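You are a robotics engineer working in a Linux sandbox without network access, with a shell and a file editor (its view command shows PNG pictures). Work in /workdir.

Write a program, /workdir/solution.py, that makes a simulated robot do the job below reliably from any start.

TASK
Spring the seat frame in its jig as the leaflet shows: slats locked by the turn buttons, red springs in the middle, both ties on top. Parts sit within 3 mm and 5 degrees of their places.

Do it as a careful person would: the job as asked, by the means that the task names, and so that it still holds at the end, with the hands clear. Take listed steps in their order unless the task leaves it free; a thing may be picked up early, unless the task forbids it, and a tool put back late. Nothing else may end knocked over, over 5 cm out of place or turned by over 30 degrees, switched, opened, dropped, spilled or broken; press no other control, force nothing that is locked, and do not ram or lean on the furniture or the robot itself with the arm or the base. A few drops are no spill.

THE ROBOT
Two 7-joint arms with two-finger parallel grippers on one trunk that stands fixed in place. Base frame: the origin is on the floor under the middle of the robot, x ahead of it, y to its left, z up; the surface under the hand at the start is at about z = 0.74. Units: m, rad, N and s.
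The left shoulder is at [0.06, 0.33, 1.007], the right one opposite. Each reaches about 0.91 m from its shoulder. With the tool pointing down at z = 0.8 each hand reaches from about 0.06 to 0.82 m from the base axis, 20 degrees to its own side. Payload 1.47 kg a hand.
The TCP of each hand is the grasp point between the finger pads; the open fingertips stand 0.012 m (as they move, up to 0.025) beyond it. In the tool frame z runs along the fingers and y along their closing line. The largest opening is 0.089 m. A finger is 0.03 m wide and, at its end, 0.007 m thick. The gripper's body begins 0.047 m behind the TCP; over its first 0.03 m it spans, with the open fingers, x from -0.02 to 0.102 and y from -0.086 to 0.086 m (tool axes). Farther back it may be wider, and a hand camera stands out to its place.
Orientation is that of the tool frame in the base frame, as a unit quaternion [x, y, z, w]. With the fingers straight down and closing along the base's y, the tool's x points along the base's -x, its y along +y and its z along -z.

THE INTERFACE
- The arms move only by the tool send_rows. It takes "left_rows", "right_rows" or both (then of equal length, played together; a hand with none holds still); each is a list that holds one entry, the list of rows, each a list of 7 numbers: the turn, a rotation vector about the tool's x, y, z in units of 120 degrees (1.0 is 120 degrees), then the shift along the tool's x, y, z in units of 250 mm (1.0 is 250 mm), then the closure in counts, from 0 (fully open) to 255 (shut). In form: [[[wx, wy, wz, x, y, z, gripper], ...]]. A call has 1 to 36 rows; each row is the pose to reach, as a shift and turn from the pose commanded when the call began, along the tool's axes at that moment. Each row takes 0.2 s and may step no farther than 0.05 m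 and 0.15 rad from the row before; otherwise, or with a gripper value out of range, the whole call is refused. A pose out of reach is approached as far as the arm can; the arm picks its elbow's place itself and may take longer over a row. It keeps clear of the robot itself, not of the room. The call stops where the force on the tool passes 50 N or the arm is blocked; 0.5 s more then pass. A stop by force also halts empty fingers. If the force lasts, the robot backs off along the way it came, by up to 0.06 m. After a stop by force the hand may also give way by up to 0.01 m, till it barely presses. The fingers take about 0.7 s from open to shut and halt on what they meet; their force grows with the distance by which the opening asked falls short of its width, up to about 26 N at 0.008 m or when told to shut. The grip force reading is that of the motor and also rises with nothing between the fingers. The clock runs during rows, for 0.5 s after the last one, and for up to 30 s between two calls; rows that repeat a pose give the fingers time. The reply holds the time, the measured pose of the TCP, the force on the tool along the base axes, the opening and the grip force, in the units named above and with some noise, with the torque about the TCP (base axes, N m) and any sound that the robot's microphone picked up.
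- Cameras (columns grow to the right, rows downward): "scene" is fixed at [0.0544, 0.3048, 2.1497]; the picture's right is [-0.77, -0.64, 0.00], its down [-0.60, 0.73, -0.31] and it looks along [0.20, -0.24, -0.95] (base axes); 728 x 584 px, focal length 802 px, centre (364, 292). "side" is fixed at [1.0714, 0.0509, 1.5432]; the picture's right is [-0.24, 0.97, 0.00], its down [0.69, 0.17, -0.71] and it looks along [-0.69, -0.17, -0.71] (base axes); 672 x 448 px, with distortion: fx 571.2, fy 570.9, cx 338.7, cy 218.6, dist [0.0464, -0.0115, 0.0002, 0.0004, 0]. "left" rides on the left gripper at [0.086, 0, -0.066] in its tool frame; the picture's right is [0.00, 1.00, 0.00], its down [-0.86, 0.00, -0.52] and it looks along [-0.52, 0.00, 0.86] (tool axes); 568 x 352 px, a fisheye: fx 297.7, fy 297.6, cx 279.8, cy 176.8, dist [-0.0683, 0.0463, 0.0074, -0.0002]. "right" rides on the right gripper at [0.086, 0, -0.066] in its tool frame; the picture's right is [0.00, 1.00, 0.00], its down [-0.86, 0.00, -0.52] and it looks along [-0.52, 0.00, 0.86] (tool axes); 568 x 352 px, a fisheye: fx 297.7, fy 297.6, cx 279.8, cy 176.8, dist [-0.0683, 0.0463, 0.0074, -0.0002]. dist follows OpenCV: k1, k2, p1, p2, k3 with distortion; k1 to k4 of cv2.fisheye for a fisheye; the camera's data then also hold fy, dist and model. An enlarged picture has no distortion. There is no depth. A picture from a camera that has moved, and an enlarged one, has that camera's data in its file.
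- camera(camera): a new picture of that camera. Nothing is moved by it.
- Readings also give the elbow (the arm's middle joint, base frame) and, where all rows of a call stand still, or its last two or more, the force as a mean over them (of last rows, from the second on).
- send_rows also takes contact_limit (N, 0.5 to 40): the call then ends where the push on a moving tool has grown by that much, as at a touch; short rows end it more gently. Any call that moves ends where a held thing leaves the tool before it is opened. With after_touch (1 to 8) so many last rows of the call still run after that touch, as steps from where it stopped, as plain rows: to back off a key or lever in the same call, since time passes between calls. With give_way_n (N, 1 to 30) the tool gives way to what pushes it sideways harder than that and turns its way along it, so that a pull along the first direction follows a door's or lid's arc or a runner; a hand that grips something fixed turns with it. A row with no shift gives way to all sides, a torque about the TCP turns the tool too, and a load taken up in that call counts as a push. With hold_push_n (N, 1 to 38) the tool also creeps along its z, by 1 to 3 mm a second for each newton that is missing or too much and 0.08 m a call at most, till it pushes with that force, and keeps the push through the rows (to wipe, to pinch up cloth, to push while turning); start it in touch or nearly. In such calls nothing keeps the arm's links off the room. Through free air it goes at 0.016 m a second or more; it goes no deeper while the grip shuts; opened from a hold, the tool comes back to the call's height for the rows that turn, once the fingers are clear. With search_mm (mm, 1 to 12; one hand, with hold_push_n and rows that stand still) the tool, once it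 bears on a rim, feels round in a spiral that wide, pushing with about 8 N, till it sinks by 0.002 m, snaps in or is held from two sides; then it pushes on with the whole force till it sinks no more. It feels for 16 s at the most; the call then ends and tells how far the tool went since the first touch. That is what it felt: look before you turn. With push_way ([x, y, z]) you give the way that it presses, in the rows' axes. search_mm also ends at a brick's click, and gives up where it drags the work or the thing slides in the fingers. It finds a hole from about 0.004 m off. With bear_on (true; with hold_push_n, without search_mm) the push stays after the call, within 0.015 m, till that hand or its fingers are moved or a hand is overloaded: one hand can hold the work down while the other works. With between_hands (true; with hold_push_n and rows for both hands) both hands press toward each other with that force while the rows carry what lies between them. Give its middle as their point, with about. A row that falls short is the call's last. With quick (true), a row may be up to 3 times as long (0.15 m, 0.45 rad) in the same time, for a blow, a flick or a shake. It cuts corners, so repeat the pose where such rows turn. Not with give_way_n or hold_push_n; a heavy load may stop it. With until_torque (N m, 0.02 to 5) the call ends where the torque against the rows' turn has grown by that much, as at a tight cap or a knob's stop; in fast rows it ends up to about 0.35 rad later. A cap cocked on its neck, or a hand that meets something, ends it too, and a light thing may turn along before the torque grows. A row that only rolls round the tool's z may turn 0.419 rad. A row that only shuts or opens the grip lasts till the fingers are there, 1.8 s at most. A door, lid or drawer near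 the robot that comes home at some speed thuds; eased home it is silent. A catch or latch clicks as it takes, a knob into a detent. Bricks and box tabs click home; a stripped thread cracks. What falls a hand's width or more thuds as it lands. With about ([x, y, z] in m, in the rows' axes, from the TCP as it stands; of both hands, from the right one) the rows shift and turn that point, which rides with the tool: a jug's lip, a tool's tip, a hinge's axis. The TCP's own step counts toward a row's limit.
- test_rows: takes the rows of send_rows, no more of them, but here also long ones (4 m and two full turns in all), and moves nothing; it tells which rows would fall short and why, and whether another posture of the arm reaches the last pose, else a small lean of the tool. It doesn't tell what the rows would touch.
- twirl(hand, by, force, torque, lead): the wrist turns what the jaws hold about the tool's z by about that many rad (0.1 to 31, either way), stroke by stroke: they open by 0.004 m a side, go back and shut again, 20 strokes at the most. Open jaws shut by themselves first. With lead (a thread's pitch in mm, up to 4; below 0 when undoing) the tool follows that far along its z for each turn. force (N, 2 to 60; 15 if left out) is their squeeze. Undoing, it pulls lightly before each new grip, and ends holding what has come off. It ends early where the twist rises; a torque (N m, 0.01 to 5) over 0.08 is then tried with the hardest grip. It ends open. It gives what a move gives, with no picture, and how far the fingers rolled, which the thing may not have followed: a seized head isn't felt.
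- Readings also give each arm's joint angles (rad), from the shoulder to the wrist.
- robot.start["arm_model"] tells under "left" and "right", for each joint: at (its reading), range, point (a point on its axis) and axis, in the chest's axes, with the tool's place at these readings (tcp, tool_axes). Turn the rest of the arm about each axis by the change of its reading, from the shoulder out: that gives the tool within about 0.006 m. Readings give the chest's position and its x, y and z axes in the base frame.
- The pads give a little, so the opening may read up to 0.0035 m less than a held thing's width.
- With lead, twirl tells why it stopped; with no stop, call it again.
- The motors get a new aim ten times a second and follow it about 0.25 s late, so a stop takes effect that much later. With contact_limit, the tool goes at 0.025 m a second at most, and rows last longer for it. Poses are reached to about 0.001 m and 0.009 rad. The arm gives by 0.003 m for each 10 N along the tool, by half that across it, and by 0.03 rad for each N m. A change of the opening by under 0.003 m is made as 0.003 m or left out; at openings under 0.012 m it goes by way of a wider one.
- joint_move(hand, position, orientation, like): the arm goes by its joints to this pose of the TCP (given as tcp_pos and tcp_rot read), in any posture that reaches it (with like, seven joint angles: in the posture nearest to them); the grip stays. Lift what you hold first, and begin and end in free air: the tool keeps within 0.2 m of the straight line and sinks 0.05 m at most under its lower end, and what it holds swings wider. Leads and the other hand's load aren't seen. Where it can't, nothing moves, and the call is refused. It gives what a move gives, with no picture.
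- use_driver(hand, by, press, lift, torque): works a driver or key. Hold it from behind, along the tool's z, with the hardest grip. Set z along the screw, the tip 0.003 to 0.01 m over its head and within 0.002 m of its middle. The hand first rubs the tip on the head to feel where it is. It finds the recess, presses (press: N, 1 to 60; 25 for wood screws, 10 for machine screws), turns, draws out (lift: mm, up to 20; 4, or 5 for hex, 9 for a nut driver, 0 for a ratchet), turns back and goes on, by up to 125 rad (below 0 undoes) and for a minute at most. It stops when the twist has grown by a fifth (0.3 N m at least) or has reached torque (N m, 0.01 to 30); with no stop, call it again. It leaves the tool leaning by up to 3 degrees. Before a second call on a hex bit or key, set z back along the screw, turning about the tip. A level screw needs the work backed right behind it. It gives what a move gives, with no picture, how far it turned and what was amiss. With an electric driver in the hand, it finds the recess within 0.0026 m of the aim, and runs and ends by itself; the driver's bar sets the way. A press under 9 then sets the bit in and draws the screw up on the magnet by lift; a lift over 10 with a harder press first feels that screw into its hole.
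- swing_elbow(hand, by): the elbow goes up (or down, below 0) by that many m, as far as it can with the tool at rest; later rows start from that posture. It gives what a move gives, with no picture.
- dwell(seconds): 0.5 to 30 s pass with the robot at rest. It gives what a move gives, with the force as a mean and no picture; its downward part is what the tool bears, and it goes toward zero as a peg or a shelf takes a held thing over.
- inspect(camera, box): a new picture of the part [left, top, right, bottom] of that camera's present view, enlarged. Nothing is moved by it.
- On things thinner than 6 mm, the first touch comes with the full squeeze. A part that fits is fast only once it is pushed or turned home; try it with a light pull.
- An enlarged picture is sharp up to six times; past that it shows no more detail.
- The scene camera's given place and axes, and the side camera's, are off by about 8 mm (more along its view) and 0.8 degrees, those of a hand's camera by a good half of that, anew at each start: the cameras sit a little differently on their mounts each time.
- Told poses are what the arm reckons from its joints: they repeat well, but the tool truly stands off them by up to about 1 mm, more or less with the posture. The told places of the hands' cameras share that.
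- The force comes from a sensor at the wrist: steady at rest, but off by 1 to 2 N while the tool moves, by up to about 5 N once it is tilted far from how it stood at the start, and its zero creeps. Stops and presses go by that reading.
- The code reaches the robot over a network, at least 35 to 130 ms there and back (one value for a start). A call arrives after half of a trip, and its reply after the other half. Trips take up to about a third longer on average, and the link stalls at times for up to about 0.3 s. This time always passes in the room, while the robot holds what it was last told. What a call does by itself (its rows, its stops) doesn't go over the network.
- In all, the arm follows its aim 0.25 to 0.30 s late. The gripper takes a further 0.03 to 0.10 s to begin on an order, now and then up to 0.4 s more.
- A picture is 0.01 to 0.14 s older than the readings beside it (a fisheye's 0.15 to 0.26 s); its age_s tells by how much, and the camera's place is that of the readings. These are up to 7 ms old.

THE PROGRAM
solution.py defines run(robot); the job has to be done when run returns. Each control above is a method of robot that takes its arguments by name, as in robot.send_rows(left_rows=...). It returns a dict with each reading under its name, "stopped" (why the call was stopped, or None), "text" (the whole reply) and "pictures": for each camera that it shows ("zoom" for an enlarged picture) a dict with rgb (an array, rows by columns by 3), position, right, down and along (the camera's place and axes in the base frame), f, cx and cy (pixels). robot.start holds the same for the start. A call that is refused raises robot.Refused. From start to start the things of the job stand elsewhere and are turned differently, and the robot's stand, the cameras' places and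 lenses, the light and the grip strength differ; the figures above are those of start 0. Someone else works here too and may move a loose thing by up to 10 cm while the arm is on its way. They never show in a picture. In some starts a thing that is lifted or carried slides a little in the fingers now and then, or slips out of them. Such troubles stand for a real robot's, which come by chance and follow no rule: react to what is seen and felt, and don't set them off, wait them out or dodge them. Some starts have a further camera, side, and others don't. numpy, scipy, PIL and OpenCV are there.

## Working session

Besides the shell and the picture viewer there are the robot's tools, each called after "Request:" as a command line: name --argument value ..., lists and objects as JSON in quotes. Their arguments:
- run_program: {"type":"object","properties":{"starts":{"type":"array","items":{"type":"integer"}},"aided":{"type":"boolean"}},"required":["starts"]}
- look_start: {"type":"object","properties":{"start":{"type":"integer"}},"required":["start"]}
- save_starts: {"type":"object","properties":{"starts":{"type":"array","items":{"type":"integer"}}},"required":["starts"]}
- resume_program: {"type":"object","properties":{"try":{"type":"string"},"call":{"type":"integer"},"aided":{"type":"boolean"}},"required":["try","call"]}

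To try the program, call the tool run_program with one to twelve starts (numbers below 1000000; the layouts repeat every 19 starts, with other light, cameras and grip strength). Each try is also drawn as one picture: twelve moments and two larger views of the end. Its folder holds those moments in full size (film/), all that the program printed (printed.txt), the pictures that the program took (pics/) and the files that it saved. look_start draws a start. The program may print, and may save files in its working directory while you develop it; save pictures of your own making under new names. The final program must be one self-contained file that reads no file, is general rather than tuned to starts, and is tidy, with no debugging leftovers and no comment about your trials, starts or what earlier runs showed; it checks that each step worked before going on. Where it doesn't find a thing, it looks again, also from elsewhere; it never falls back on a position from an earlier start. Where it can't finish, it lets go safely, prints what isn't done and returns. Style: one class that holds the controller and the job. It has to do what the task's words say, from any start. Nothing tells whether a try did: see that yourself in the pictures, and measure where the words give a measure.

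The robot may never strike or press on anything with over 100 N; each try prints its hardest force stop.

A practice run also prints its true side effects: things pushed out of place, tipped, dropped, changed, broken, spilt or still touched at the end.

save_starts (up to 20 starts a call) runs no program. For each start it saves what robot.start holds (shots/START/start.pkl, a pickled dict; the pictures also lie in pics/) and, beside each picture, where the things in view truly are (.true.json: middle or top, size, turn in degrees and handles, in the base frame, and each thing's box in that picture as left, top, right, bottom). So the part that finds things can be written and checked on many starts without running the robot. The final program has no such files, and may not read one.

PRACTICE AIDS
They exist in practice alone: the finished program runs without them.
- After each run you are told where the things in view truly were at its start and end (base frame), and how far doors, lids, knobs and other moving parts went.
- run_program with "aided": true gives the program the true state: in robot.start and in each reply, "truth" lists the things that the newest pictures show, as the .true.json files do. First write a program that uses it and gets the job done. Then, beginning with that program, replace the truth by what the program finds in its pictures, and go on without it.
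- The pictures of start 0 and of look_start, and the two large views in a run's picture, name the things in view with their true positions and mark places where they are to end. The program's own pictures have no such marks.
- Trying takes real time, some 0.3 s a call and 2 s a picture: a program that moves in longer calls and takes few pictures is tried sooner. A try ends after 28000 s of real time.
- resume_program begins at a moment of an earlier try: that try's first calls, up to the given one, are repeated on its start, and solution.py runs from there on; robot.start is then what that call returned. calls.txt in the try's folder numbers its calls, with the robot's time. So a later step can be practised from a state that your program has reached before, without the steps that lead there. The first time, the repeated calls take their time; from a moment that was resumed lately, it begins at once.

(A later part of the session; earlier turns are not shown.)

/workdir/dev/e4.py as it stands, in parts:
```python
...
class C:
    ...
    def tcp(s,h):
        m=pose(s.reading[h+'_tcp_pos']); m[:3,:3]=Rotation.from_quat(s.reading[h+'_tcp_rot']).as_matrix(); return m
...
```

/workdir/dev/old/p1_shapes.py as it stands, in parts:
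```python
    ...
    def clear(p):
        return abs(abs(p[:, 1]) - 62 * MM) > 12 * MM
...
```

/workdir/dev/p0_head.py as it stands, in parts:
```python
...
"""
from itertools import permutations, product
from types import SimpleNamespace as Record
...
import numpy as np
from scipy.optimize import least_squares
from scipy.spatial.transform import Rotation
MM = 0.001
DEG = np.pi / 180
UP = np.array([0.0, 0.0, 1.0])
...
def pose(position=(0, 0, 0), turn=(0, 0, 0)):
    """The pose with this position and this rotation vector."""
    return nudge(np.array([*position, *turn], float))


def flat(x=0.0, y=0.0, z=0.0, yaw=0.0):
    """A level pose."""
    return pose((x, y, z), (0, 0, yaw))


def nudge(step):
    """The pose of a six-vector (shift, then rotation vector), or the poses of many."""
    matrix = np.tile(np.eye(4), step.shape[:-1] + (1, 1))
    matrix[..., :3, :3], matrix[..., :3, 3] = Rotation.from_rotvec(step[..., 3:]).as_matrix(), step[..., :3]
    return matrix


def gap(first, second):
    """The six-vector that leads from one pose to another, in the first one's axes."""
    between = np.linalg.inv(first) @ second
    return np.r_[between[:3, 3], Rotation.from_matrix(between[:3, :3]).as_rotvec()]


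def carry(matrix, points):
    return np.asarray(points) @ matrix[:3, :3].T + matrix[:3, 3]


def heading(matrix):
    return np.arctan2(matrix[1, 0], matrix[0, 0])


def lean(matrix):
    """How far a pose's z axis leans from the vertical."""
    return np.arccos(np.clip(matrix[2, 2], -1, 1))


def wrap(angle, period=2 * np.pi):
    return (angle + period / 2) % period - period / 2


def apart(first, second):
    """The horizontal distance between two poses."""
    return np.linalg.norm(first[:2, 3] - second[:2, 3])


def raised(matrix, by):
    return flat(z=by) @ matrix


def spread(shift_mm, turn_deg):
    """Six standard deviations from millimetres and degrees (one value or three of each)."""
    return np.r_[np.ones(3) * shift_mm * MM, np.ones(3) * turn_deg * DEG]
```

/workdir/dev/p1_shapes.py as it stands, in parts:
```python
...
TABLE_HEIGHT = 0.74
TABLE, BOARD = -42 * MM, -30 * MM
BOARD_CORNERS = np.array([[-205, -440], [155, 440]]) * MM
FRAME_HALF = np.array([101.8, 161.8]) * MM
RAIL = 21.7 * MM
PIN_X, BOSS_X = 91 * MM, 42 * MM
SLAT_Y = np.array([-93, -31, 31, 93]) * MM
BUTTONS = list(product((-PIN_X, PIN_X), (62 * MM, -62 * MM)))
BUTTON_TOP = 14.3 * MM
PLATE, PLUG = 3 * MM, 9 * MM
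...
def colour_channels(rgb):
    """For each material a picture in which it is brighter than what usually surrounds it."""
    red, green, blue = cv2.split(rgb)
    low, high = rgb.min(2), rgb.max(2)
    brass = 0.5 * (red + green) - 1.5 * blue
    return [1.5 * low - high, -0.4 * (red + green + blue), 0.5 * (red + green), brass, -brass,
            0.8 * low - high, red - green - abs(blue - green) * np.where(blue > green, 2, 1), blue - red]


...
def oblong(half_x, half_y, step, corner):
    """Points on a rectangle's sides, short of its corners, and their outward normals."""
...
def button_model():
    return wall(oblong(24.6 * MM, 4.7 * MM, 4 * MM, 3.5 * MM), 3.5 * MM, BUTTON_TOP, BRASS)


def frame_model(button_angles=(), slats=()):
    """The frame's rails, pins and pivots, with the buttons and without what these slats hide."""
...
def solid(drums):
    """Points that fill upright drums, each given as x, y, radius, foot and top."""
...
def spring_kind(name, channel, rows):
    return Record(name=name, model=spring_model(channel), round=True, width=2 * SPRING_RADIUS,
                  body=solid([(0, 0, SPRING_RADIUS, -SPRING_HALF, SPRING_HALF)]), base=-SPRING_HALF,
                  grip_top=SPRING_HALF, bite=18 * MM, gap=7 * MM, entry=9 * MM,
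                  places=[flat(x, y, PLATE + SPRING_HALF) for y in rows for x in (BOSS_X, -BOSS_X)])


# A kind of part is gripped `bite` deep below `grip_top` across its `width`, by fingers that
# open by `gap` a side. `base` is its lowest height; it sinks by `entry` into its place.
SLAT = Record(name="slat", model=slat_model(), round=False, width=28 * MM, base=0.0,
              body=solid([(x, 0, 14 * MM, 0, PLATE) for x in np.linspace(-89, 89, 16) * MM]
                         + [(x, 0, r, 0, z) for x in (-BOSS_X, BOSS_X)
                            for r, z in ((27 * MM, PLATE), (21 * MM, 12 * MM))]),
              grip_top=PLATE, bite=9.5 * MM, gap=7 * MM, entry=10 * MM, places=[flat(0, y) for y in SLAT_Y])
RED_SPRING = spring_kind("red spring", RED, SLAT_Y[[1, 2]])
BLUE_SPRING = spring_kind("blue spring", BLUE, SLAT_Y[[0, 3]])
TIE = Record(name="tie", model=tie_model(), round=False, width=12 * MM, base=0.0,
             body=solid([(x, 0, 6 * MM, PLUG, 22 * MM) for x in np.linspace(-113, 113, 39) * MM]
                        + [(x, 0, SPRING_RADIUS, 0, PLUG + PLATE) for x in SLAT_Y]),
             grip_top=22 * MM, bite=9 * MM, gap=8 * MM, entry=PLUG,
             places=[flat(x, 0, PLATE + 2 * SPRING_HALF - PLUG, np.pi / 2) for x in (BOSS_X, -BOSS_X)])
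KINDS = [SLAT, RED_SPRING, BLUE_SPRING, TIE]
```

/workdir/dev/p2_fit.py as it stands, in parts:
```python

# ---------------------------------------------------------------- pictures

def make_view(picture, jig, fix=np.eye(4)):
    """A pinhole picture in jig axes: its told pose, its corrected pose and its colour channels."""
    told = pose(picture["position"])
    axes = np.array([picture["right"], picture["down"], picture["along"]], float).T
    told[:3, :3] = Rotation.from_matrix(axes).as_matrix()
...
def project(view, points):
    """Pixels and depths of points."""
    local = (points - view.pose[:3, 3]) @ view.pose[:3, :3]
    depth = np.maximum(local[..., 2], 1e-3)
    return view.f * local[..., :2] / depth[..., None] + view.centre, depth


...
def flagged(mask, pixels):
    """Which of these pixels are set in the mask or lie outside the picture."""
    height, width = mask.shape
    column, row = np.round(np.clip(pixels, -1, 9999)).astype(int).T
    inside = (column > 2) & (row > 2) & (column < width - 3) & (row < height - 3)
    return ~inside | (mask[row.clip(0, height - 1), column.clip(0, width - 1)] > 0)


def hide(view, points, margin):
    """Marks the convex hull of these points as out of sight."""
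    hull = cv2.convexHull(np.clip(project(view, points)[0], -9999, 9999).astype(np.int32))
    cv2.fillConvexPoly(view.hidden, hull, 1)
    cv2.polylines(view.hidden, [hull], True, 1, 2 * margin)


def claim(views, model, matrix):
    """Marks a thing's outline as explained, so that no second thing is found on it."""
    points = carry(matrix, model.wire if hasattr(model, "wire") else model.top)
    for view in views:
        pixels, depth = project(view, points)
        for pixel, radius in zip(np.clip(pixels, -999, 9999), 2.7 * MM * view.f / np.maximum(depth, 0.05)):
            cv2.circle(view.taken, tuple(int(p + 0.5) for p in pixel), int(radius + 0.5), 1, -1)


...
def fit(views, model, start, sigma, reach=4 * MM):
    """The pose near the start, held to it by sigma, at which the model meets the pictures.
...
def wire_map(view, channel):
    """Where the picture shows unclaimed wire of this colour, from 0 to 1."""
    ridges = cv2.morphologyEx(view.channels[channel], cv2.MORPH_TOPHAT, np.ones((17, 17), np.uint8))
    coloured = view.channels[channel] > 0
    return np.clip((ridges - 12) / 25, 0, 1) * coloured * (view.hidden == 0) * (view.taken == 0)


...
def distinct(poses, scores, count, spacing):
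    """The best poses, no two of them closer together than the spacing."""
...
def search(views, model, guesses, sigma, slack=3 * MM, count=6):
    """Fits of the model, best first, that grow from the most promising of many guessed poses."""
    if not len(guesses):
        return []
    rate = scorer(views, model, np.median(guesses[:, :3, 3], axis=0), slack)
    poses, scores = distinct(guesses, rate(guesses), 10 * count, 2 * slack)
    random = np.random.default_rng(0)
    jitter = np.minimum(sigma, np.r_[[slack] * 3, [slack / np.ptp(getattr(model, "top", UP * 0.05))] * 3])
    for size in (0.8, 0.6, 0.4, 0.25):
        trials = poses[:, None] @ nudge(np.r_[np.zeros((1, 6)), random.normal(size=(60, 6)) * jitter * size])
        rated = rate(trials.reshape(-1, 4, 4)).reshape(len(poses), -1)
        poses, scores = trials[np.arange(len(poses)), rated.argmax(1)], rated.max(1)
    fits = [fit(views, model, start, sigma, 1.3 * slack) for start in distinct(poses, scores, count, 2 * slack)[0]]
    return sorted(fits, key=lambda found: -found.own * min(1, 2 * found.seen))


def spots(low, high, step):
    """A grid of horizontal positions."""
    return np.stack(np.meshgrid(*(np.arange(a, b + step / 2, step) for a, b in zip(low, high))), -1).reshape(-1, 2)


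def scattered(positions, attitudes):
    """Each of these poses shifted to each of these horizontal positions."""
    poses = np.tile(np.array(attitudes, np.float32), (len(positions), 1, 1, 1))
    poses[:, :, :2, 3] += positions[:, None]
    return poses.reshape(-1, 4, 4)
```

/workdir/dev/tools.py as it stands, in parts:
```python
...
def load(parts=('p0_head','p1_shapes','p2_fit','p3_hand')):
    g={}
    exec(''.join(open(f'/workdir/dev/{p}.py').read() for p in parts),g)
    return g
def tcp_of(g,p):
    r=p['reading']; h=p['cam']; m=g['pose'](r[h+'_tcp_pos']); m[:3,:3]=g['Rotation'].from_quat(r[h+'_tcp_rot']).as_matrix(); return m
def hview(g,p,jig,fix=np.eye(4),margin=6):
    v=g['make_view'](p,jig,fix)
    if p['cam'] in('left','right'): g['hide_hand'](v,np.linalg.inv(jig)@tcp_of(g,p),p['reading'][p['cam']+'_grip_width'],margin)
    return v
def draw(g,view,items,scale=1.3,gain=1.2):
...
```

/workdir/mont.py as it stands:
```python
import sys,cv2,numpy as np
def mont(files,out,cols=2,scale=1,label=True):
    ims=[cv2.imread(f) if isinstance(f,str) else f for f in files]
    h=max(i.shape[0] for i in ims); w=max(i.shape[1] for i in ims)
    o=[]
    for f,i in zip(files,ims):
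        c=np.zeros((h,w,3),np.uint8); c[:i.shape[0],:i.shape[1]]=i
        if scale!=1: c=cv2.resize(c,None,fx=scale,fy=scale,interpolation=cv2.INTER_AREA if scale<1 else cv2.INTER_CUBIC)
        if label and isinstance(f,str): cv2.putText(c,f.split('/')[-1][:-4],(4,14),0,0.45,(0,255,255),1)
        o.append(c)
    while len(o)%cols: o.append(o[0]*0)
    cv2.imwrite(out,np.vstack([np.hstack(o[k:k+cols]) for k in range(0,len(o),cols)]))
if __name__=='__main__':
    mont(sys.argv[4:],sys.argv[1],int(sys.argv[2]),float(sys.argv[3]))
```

```bash
cd /workdir; sed -i 's/0.8 \* low - high, red/20 * (0.65 * np.sqrt(low) - np.sqrt(high)), red/' dev/p1_shapes.py
cat > dev/m11.py <<'E'
from tools import *
g=load(); globals().update(g)
cal=pickle.load(open('dev/cal.pkl','rb'))
P=pickle.load(open('runs/009_start0/shots.pkl','rb')); T0=flat(*P[0]['F'],0.782)
DOWN=np.diag([-1.,1,-1,1]); ims=[]
for i,p in enumerate(P):
    if not p['tag'].endswith('over') or p['reading'][p['cam']+'_grip_width']<0.005: continue
    kind=[k for k in KINDS if k.name.startswith(p['tag'][:3])][0]; fix,T=cal[0,p['cam']]
    v=hview(g,p,T,fix); tcp=np.linalg.inv(T)@tcp_of(g,p); t0=time.time()
    H=np.linalg.inv(flat(z={'sla':.0206,'red':.048,'blu':.048,'tie':.0379}[p['tag'][:3]])@DOWN)
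    G=np.array([tcp@pose((x*MM,0,z*MM+.018),(0,a*DEG,0))@pose((0,0,-.018))@H@flat(yaw=y*DEG) for x in range(-9,10,3) for z in range(-3,13,3) for a in range(-24,25,3) for y in (range(0,360,45) if kind.round else [0])])
    r=search([v],kind.model,G,spread(4,(5,5,20) if kind.round else (3,5,3))); f=r[0]
    c=carry(T0@f.pose,[0,0,{'slat':.006,'tie':.011}.get(kind.name,0)]); t=min(p['truth'],key=lambda t:np.linalg.norm(c-t['centre']))
    d=gap(H,np.linalg.inv(tcp)@f.pose@flat(yaw=-heading(np.linalg.inv(tcp@H)@f.pose)*kind.round))
    fr=fit([v],frame_model([0 if kind is SLAT else np.pi/2]*4,[] if i<5 else [SLAT_Y[0]] if i<11 else SLAT_Y[[0,2]]),np.eye(4),spread(1,.2),3*MM)
    print(i,p['tag'],[round(float(x.match),2) for x in r[:3]],'seen %.2f'%f.seen,'slide',d[:3]*1e3,d[3:]/DEG,'err',(c-t['centre'])*1e3,'tilt',t['tilt'],'| frame %.2f %.2f'%(fr.match,fr.seen),gap(np.eye(4),fr.pose)*1e3,round(time.time()-t0,1))
    ims.append(draw(g,v,[(kind.model,f.pose)],0.66))
mont(ims,'v/a.png',4)
E
python3 dev/m11.py
```

```text
3 slat hover [0.97, 0.36, 0.32] seen 0.97 slide [  0.68  -0.21 -40.1 ] [-0.04  0.31 -0.08] err [-0.01  0.83 -0.45] tilt 0 | frame 0.83 0.03 [-0.    0.5   0.41 -0.69  0.05 -0.06] 0.1
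4 slat over [0.89, 0.86, 0.86] seen 0.61 slide [-0.1  -1.07 -0.49] [ 0.64 -0.11 -0.04] err [ 0.78 -0.27 -0.05] tilt 0 | frame 0.74 0.23 [ 0.31 -0.04  0.28  0.79  1.07 -0.31] 0.1
6 slat hover [0.42, 0.36, 0.28] seen 0.95 slide [ -1.55  -0.62 -34.09] [-0.57 -9.6  -1.23] err [-1.37 -0.6   6.29] tilt 0 | frame 1.00 0.00 [ 0.21  0.    0.38 -0.72 -0.47  0.39] 0.1
9 slat hover [0.38, 0.34, 0.34] seen 0.94 slide [ -0.5   -2.44 -29.91] [-1.28 -7.76 -1.23] err [-1.31  1.67 10.63] tilt 0 | frame 0.93 0.08 [-0.08 -0.09  0.19 -0.84 -0.01 -0.01] 0.1
10 slat over [0.9, 0.87, 0.76] seen 0.61 slide [ 0.12 -1.2  -0.76] [ 0.64 -0.24  0.11] err [ 0.62 -0.75 -0.72] tilt 0 | frame 0.78 0.27 [ 0.84 -0.66  0.42  0.31  0.41 -0.11] 0.1
12 slat hover [0.96, 0.39, 0.36] seen 0.97 slide [  0.92  -1.34 -40.08] [-0.1   0.15 -0.16] err [ 0.37 -0.   -0.02] tilt 0 | frame 0.83 0.09 [ 0.92 -0.29  0.5   0.62  0.7  -0.71] 0.1
26 red hover [0.31, 0.3, 0.29] seen 1.00 slide [-5.66  1.5  -0.21] [ -4.88 -21.75   1.88] err [-5.57  1.39 40.52] tilt 0 | frame 0.83 0.14 [ 0.75 -0.53  0.19  0.68  0.66 -1.51] 0.3
27 red over [0.82, 0.81, 0.8] seen 0.92 slide [-0.04 -0.78  0.36] [ 0.32  0.34 -0.  ] err [ 0.24 -0.23  0.34] tilt 0 | frame 0.75 0.48 [-0.68  0.56 -0.01  0.57  1.64 -5.21] 0.3
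29 red hover [0.37, 0.33, 0.3] seen 1.00 slide [ -3.44   0.36 -25.63] [ 1.65 -1.74 -0.01] err [-4.35 -0.03 14.93] tilt 0 | frame 0.82 0.12 [ 1.05  0.57  0.78  0.4  -0.28  0.6 ] 0.3
30 red over [0.77, 0.74, 0.74] seen 0.93 slide [ 0.33 -0.88  0.99] [ 0.33 -0.13 -0.  ] err [-0.22  0.67  0.36] tilt 0 | frame 0.81 0.51 [ 0.44  0.23  0.26  1.25 -0.35 -0.26] 0.3
32 red hover [0.31, 0.3, 0.29] seen 1.00 slide [  0.28  -1.9  -14.06] [  6.89 -30.6   -2.45] err [-0.91 -2.3  26.78] tilt 0 | frame 0.00 0.00 [0. 0. 0. 0. 0. 0.] 0.3
33 red over [0.8, 0.78, 0.75] seen 0.92 slide [-0.57 -2.49  0.44] [-2.55  0.92 -0.03] err [-0.12  0.63 -0.19] tilt 3 | frame 0.81 0.46 [ 0.44  0.33  0.52  0.18 -1.25 -1.14] 0.3
35 red hover [0.4, 0.36, 0.36] seen 1.00 slide [ -2.98  -0.45 -26.67] [-0.36 -5.09  0.1 ] err [-3.65  0.5  13.6 ] tilt 0 | frame 1.00 0.02 [-0.   -0.06  0.06  0.11 -0.22 -0.21] 0.3
36 red over [0.82, 0.81, 0.79] seen 0.92 slide [-0.41 -0.83  0.14] [ 0.86  0.34 -0.  ] err [0.99 0.67 0.11] tilt 0 | frame 0.78 0.49 [ 0.77  0.23  0.33 -1.03  0.43 -0.61] 0.3
38 blue hover [0.36, 0.35, 0.32] seen 1.00 slide [ -4.14  -0.44 -24.13] [ 1.17 -3.54 -0.05] err [-3.36  0.09 16.47] tilt 0 | frame 0.82 0.08 [ 0.7   0.67  0.36  0.52 -0.24 -1.36] 0.2
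39 blue over [0.8, 0.8, 0.79] seen 0.94 slide [-1.8   0.7  -1.15] [0.86 0.5  0.  ] err [0.22 0.52 0.1 ] tilt 1 | frame 0.76 0.55 [ 0.83  0.11  0.52  0.44  0.58 -2.27] 0.2
41 blue hover [0.41, 0.33, 0.33] seen 1.00 slide [ -1.5   -1.4  -26.27] [ 1.95 -3.88 -0.04] err [-1.97 -0.03 13.97] tilt 0 | frame 0.70 0.03 [ 0.   -0.16  0.18  0.3  -0.26 -0.24] 0.3
42 blue over [0.84, 0.84, 0.8] seen 0.93 slide [ 0.42 -1.04 -0.13] [ 0.33 -0.36  0.  ] err [0.71 0.09 0.06] tilt 0 | frame 0.70 0.59 [ 1.04  0.18  0.69 -0.05  0.1  -1.97] 0.2
44 blue hover [0.37, 0.31, 0.28] seen 1.00 slide [ -3.31  -0.87 -28.34] [ 0.4  -1.6   0.01] err [-3.57  0.15 12.03] tilt 0 | frame 1.00 0.04 [ 1.07  0.06  0.54  0.86 -0.63 -1.54] 0.3
47 blue hover [0.3, 0.29, 0.28] seen 1.00 slide [  3.01   0.97 -11.69] [  0.28 -21.38  -1.99] err [ 3.35 -0.19 29.18] tilt 0 | frame 1.00 0.01 [ 0.63 -0.    0.72  1.28 -0.9  -1.11] 0.2
48 blue over [0.83, 0.82, 0.82] seen 0.92 slide [ 1.18 -0.59  0.08] [-0.16  0.04 -0.  ] err [-0.02  1.01  0.15] tilt 0 | frame 0.77 0.30 [ 0.02 -0.18  0.33  0.37  0.12 -1.03] 0.3
53 tie hover [0.28, 0.26, 0.25] seen 0.61 slide [ 1.6   2.69 -9.49] [  0.42 -12.07   0.44] err [ 1.97 -2.3  31.12] tilt 0 | frame 0.00 0.00 [0. 0. 0. 0. 0. 0.] 0.1
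54 tie over [0.98, 0.98, 0.98] seen 0.38 slide [-0.15  0.59 -0.69] [-0.56 -0.53 -0.07] err [ 0.29  0.53 -0.35] tilt 0 | frame 0.66 0.63 [ 0.72  0.28  0.81  0.35  1.26 -1.88] 0.1
56 tie hover [0.4, 0.37, 0.3] seen 0.60 slide [ -1.72  -1.26 -14.9 ] [ -0.7  -15.06  -0.59] err [ 4.07  0.98 24.15] tilt 0 | frame 0.00 0.00 [0. 0. 0. 0. 0. 0.] 0.1
57 tie over [0.84, 0.82, 0.82] seen 0.38 slide [-0.59 -0.94 -4.78] [ 0.45  0.06 -0.  ] err [ 0.47 -0.38 -0.11] tilt 0 | frame 0.51 0.57 [ 0.69 -0.01  0.36  0.04  0.88 -1.29] 0.1
```

View /workdir/v/a.png

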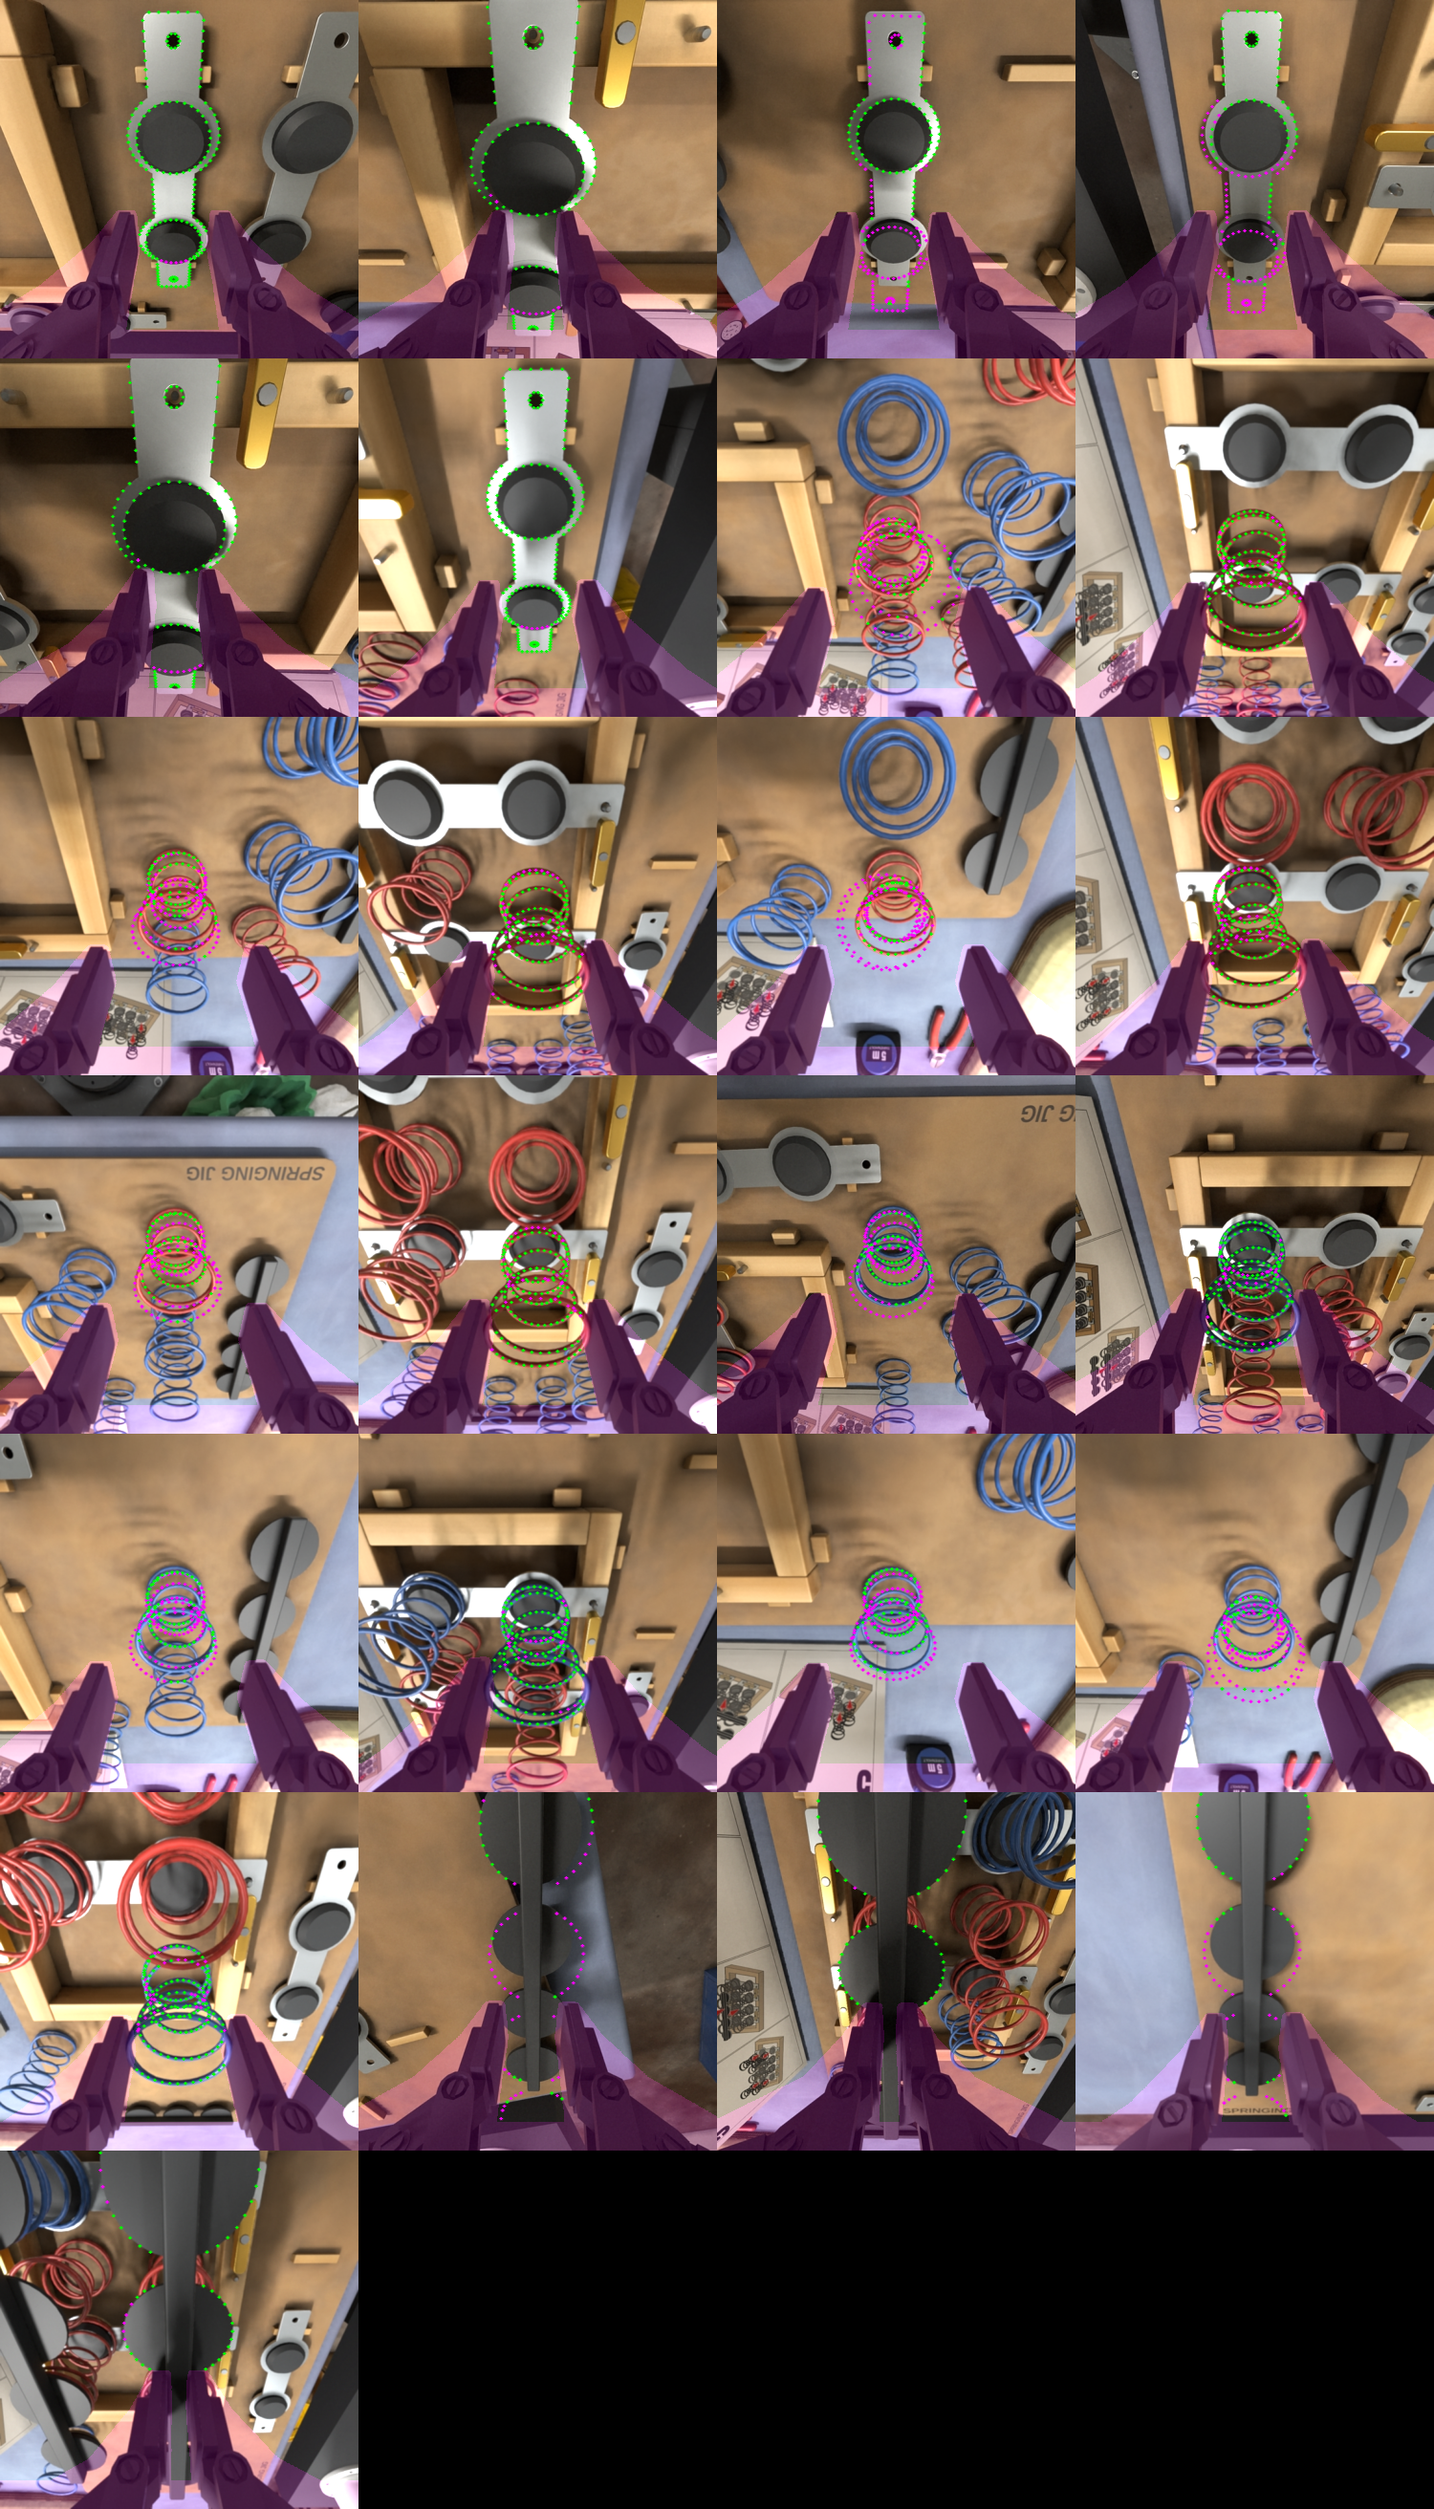

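```bash
cd /workdir; python3 - <<'E'
s=open('dev/p2_fit.py').read()
s=s.replace('''    points = carry(matrix, model.wire if hasattr(model, "wire") else model.top)
    for view in views:
        pixels, depth = project(view, points)
        for pixel, radius in zip(np.clip(pixels, -999, 9999), 2.7 * MM * view.f / np.maximum(depth, 0.05)):
''','''    points, width = (model.wire, 2.7 * MM) if hasattr(model, "wire") else (model.top, 4.5 * MM)
    for view in views:
        pixels, depth = project(view, carry(matrix, points))
        for pixel, radius in zip(np.clip(pixels, -999, 9999), width * view.f / np.maximum(depth, 0.05)):
''')
a=s.index('    random = np.random.default_rng(0)'); b=s.index('def spots')
s=s[:a]+'''    jitter = np.minimum(sigma, slack / np.array([1, 1, 1, 0.04, 0.04, 0.04]))
    for size in (0.8, 0.6, 0.4, 0.25):
        trials = poses[:, None] @ shaken(jitter * size, 60)
        rated = rate(trials.reshape(-1, 4, 4)).reshape(len(poses), -1)
        poses, scores = trials[np.arange(len(poses)), rated.argmax(1)], rated.max(1)
    fits = [fit(views, model, start, sigma, 1.3 * slack) for start in distinct(poses, scores, count, 2 * slack)[0]]
    return sorted(fits, key=merit, reverse=True)


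def merit(found):
    return found.own * min(1.0, 3 * found.seen)


def shaken(sigma, count):
    """Random small poses, the first of them none at all."""
    return nudge(np.r_[np.zeros((1, 6)), RANDOM.normal(size=(count - 1, 6)) * sigma])


'''+s[b:]
s+='''

def find_parts(views, kind, missing):
    """Poses of unclaimed parts of a kind in views from one eye: resting level, else anyhow."""
    eye, resting = views[0].pose[:3, 3], BOARD - kind.base
    positions = spots((-0.3, -0.9), (0.45, 0.9), 3 * MM if kind.round else 6 * MM)
    promise = np.zeros(len(positions))
    for view in views:
        pixels = project(view, np.c_[positions, np.full(len(positions), resting)])[0]
        here = ~flagged(view.hidden, pixels)
        if kind.round:
            size = int(0.04 * view.f / np.linalg.norm(eye - (0, 0, resting))) + 1
            density = cv2.blur(wire_map(view, kind.model.channel), (size, size))
            promise[here] = np.maximum(promise[here], density[tuple(np.round(pixels[here]).astype(int).T[::-1])])
        else:
            promise[here] = 1
    positions = positions[promise > 0.06]
    if not len(positions):
        return []

    def tumbled(leads):
        """Guesses on the lines of sight through the leads, at any height and tilted."""
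        if kind.round:
            guesses = scattered(positions, [flat(z=resting)])[RANDOM.integers(len(positions), size=300000)]
            tilt = np.where(RANDOM.random(len(guesses)) < 0.5, 0, RANDOM.random(len(guesses)))
            angles = np.c_[RANDOM.uniform(0, 7, len(tilt)), np.arccos(tilt), RANDOM.uniform(0, 7, len(tilt))]
            guesses[:, :3, :3] = Rotation.from_euler("ZYZ", angles).as_matrix()
        else:
            shakes = shaken(spread((6, 6, 0), (18, 10, 3)), 10000)
            guesses = np.concatenate([found.pose @ shakes for found in leads])
        heights = RANDOM.uniform(TABLE - 0.7 * kind.base, 0.06 if kind.round else 0.09, len(guesses))
        sight = guesses[:, :3, 3] - eye
        guesses[:, :3, 3] = eye + sight * ((heights - eye[2]) / sight[:, 2])[:, None]
        return guesses

    level = [flat(z=resting, yaw=a * DEG) for a in (range(0, 360, 60) if kind.round else range(0, 180, 5))]
    poses = []
    while len(poses) < missing:
        before = len(poses)
        leads = search(views, kind.model, scattered(positions, level), kind.sigma, count=10)
        if merit(leads[0]) < kind.sure:
            loose = spread((5, 5, 30), (10, 10, 30 if kind.round else 3))
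            leads = sorted(leads[:1] + search(views, kind.model, tumbled(leads[:4]), loose), key=merit)[-1:]
        for lead in leads:
            found = fit(views, kind.model, lead.pose, kind.sigma, 2 * MM)
            if len(poses) < missing and merit(found) > (kind.sure if len(poses) > before else FAIR_MATCH):
                poses.append(upright(kind, found.pose))
                claim(views, kind.model, found.pose)
        if len(poses) == before:
            break
    return poses


def button_angle(views, index, frame=np.eye(4)):
    """How far a button is turned, clockwise from above; None if it can't be made out."""
    guesses = np.array([frame @ flat(*BUTTONS[index], 0, -a * DEG) for a in range(-4, 96, 4)])
    found = search(views, button_model(), guesses, spread(0.7, (0.2, 0.2, 5)), count=2)[0]
    return wrap(heading(frame) - heading(found.pose) - np.pi / 4, np.pi) + np.pi / 4 if found.match > 0.4 else None
'''
s=s.replace('''# ---------------------------------------------------------------- pictures
''','''# ---------------------------------------------------------------- pictures

FAIR_MATCH = 0.47
RANDOM = np.random.default_rng(0)

''')
open('dev/p2_fit.py','w').write(s)
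s=open('dev/p1_shapes.py').read()
s=s.replace("bite=18 * MM, gap=7 * MM, entry=9 * MM,","bite=18 * MM, gap=7 * MM, entry=9 * MM,\n                  sure=0.6, sigma=spread((4, 4, 2), (4, 4, 30)),")
s=s.replace("entry=10 * MM, places","entry=10 * MM,\n              sure=0.85, sigma=spread(5, (8, 3, 4)), places")
s=s.replace("entry=PLUG,\n","entry=PLUG,\n             sure=0.8, sigma=spread(5, (8, 3, 4)),\n")
s=s.replace("it sinks by `entry` into its place.\n","it sinks by `entry` into its place.\n# A match above `sure` needs no second search; `sigma` is how far a first guess may be off.\n")
s+='''

def upright(kind, matrix):
    """A spring is the same either way up: the one of its two poses whose axis points up."""
    return matrix @ pose(turn=(0, np.pi, 0)) if kind.round and matrix[2, 2] < 0 else matrix


def aligned(kind, place, matrix):
    """The place turned about its axis, as the part's symmetry allows, to lie nearest to the pose."""
    turn = heading(np.linalg.inv(place) @ matrix)
    return place @ flat(yaw=turn if kind.round else np.pi * round(turn / np.pi))


def sits_at(part, place):
    error = gap(aligned(part.kind, place, part.pose), part.pose)
    return np.hypot(*error[:2]) < 2.7 * MM and abs(error[2]) < 2.3 * MM and np.linalg.norm(error[3:]) < 4 * DEG


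def is_seated(part):
    return any(sits_at(part, place) for place in part.kind.places)
'''
open('dev/p1_shapes.py','w').write(s)
E
cat > dev/p3_hand.py <<'E'

# ---------------------------------------------------------------- the hands and their room

SIDE = {"left": 1, "right": -1}
SHOULDER = np.array([0.06, 0.33, 1.007])
WRIST = (0, 0, -0.265)
REACH = 0.712
WRIST_RANGE = 163 * DEG
WIDEST = 0.0889
HAND_BOX = [108, 0, 460, 352]
DOWN = np.diag([-1.0, 1.0, -1.0, 1.0])


def tool(x, y, z, yaw, pitch=0.0):
    """A tool pose with the fingers down; at yaw 0 they close along y, the camera toward -x."""
    return flat(x, y, z, yaw) @ DOWN @ pose(turn=(0, pitch, 0))


def tool_yaw(matrix):
    return np.arctan2(-matrix[0, 1], matrix[1, 1])


def backed(matrix, by):
    return matrix @ flat(z=-by)


def tip_length(opening):
    """How far the fingertips stand beyond the TCP."""
    return np.interp(opening / MM, [0, 19, 30, 40, 54, 68, 89], [24.1, 24.8, 24.5, 23.8, 21.9, 18.7, 11.9]) * MM


def finger_sections(opening, side):
    """Corners of cross-sections of a finger, from its tip to the gripper's body, in tool axes."""
    tip, inner = tip_length(opening) / MM, opening / 2 / MM
    sections = [(13, inner, inner + 8, tip), (13, inner, inner + 14, tip - 22), (15, inner, inner + 24, tip - 44),
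                (20, 12, max(inner + 42, 66), -47)]
    return [np.array([(x, side * y, z) for x in (-half, half) for y in (near, far)]) * MM
            for half, near, far, z in sections]


def hand_points(opening):
    """Points on the fingers and under the gripper's body and camera, in tool axes."""
    points = [np.c_[spots((-0.02, -0.086), (0.102, 0.086), 0.0244), np.full(48, -0.047)]]
    for side in (-1, 1):
        sections = finger_sections(opening, side)
        for lower, upper in zip(sections, sections[1:]):
            for corners in (lower, (lower + upper) / 2):
                points += [corners, (corners[:2] + corners[2:]) / 2]
    return np.vstack(points)


def hide_hand(view, tcp, opening, margin):
    for side in (-1, 1):
        sections = finger_sections(opening, side)
        for lower, upper in zip(sections, sections[1:]):
            hide(view, carry(tcp, np.r_[lower, upper]), margin)
    view.hidden[int(0.92 * len(view.hidden)):] = 1


def solve_mount(sightings):
    """The hand camera's mounting error and the frame's pose that explain these sightings of it."""
    sigma = np.r_[spread(6, 0.5), spread((50, 50, 0.7), (0.03, 0.03, 10))]
    play = np.diag(spread(0.6, 0.2) ** 2)
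    weights = [np.linalg.inv(np.linalg.cholesky(np.linalg.inv(found.information + np.eye(6)) + play))
               for _, found in sightings]

    def misfit(values):
        fix, frame = nudge(values[:6]), nudge(values[6:])
        terms = [weight @ gap(view.told @ fix @ np.linalg.inv(view.pose) @ found.pose, frame)
                 for (view, found), weight in zip(sightings, weights)]
        return np.concatenate([values / sigma, *terms])

    values = least_squares(misfit, np.zeros(12), x_scale=MM, loss="soft_l1", f_scale=2).x
    return nudge(values[:6]), nudge(values[6:])


MAP_CELL, MAP_CORNER, MAP_SHAPE = 2 * MM, np.array([-0.5, -1.0]), (550, 1000)
FIXTURE = solid([(x, y, 11 * MM, 0, 0) for x, y in oblong(*(FRAME_HALF - RAIL / 2), 8 * MM, 0)[0]]
                + [(x, y, 7 * MM, -12 * MM, -12 * MM) for x, y in oblong(*(FRAME_HALF + 6 * MM), 8 * MM, 0)[0]]
                + [(x, y, 3 * MM, 10 * MM, 10 * MM) for x, y in product((-PIN_X, PIN_X), SLAT_Y)]
                + [(x, y, 25 * MM, BUTTON_TOP, BUTTON_TOP) for x, y in BUTTONS])
RESTS = solid([(x * MM, y * MM, 7 * MM, 0, 0) for x in (-76, 76) for y in (-14, -5, 5, 14)])


def map_cells(points):
    cells = np.round((points[..., :2] - MAP_CORNER) / MAP_CELL).astype(int)
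    return cells[..., 0].clip(0, MAP_SHAPE[0] - 1), cells[..., 1].clip(0, MAP_SHAPE[1] - 1)


def height_map(clouds, margin):
    """The heights of table, board, frame, leaflet and these point clouds, widened by the margin."""
    x, y = np.moveaxis(np.indices(MAP_SHAPE).T.swapaxes(0, 1) * MAP_CELL + MAP_CORNER, 2, 0)
    (x0, y0), (x1, y1) = BOARD_CORNERS
    heights = np.where((x > x0) & (x < x1) & (y > y0) & (y < y1), BOARD, TABLE)
    heights = np.where((x > x1) & (abs(y) < 0.36), np.minimum(TABLE + 1.73 * (x - x1), 0.24), heights)
    points = np.vstack([FIXTURE, *clouds])
    np.maximum.at(heights, map_cells(points), points[:, 2])
    size = 2 * round(margin / MAP_CELL) + 1
    return cv2.dilate(heights, cv2.getStructuringElement(cv2.MORPH_ELLIPSE, (size, size)))


def intrusion(heights, poses, points):
    """For each pose, how deep the deepest of these points lies under the height map."""
    moved = points @ np.swapaxes(poses[:, :3, :3], 1, 2) + poses[:, None, :3, 3]
    return (heights[map_cells(moved)] - moved[..., 2]).max(1)


def off_board(positions, margin):
    """How far positions lie outside the board, less a margin all round."""
    low, high = BOARD_CORNERS
    return np.maximum(np.maximum(low + margin - positions, positions - high + margin), 0).sum(-1)


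def paced(poses, step, rate):
    """Evenly timed poses along a path, at most a step and a turn of this rate apart."""
    gaps = np.array([gap(a, b) for a, b in zip(poses, poses[1:])])
    cost = np.maximum(np.linalg.norm(gaps[:, :3], axis=1) / step, np.linalg.norm(gaps[:, 3:], axis=1) / rate)
    clock = np.r_[0, np.cumsum(cost + 1e-9)]
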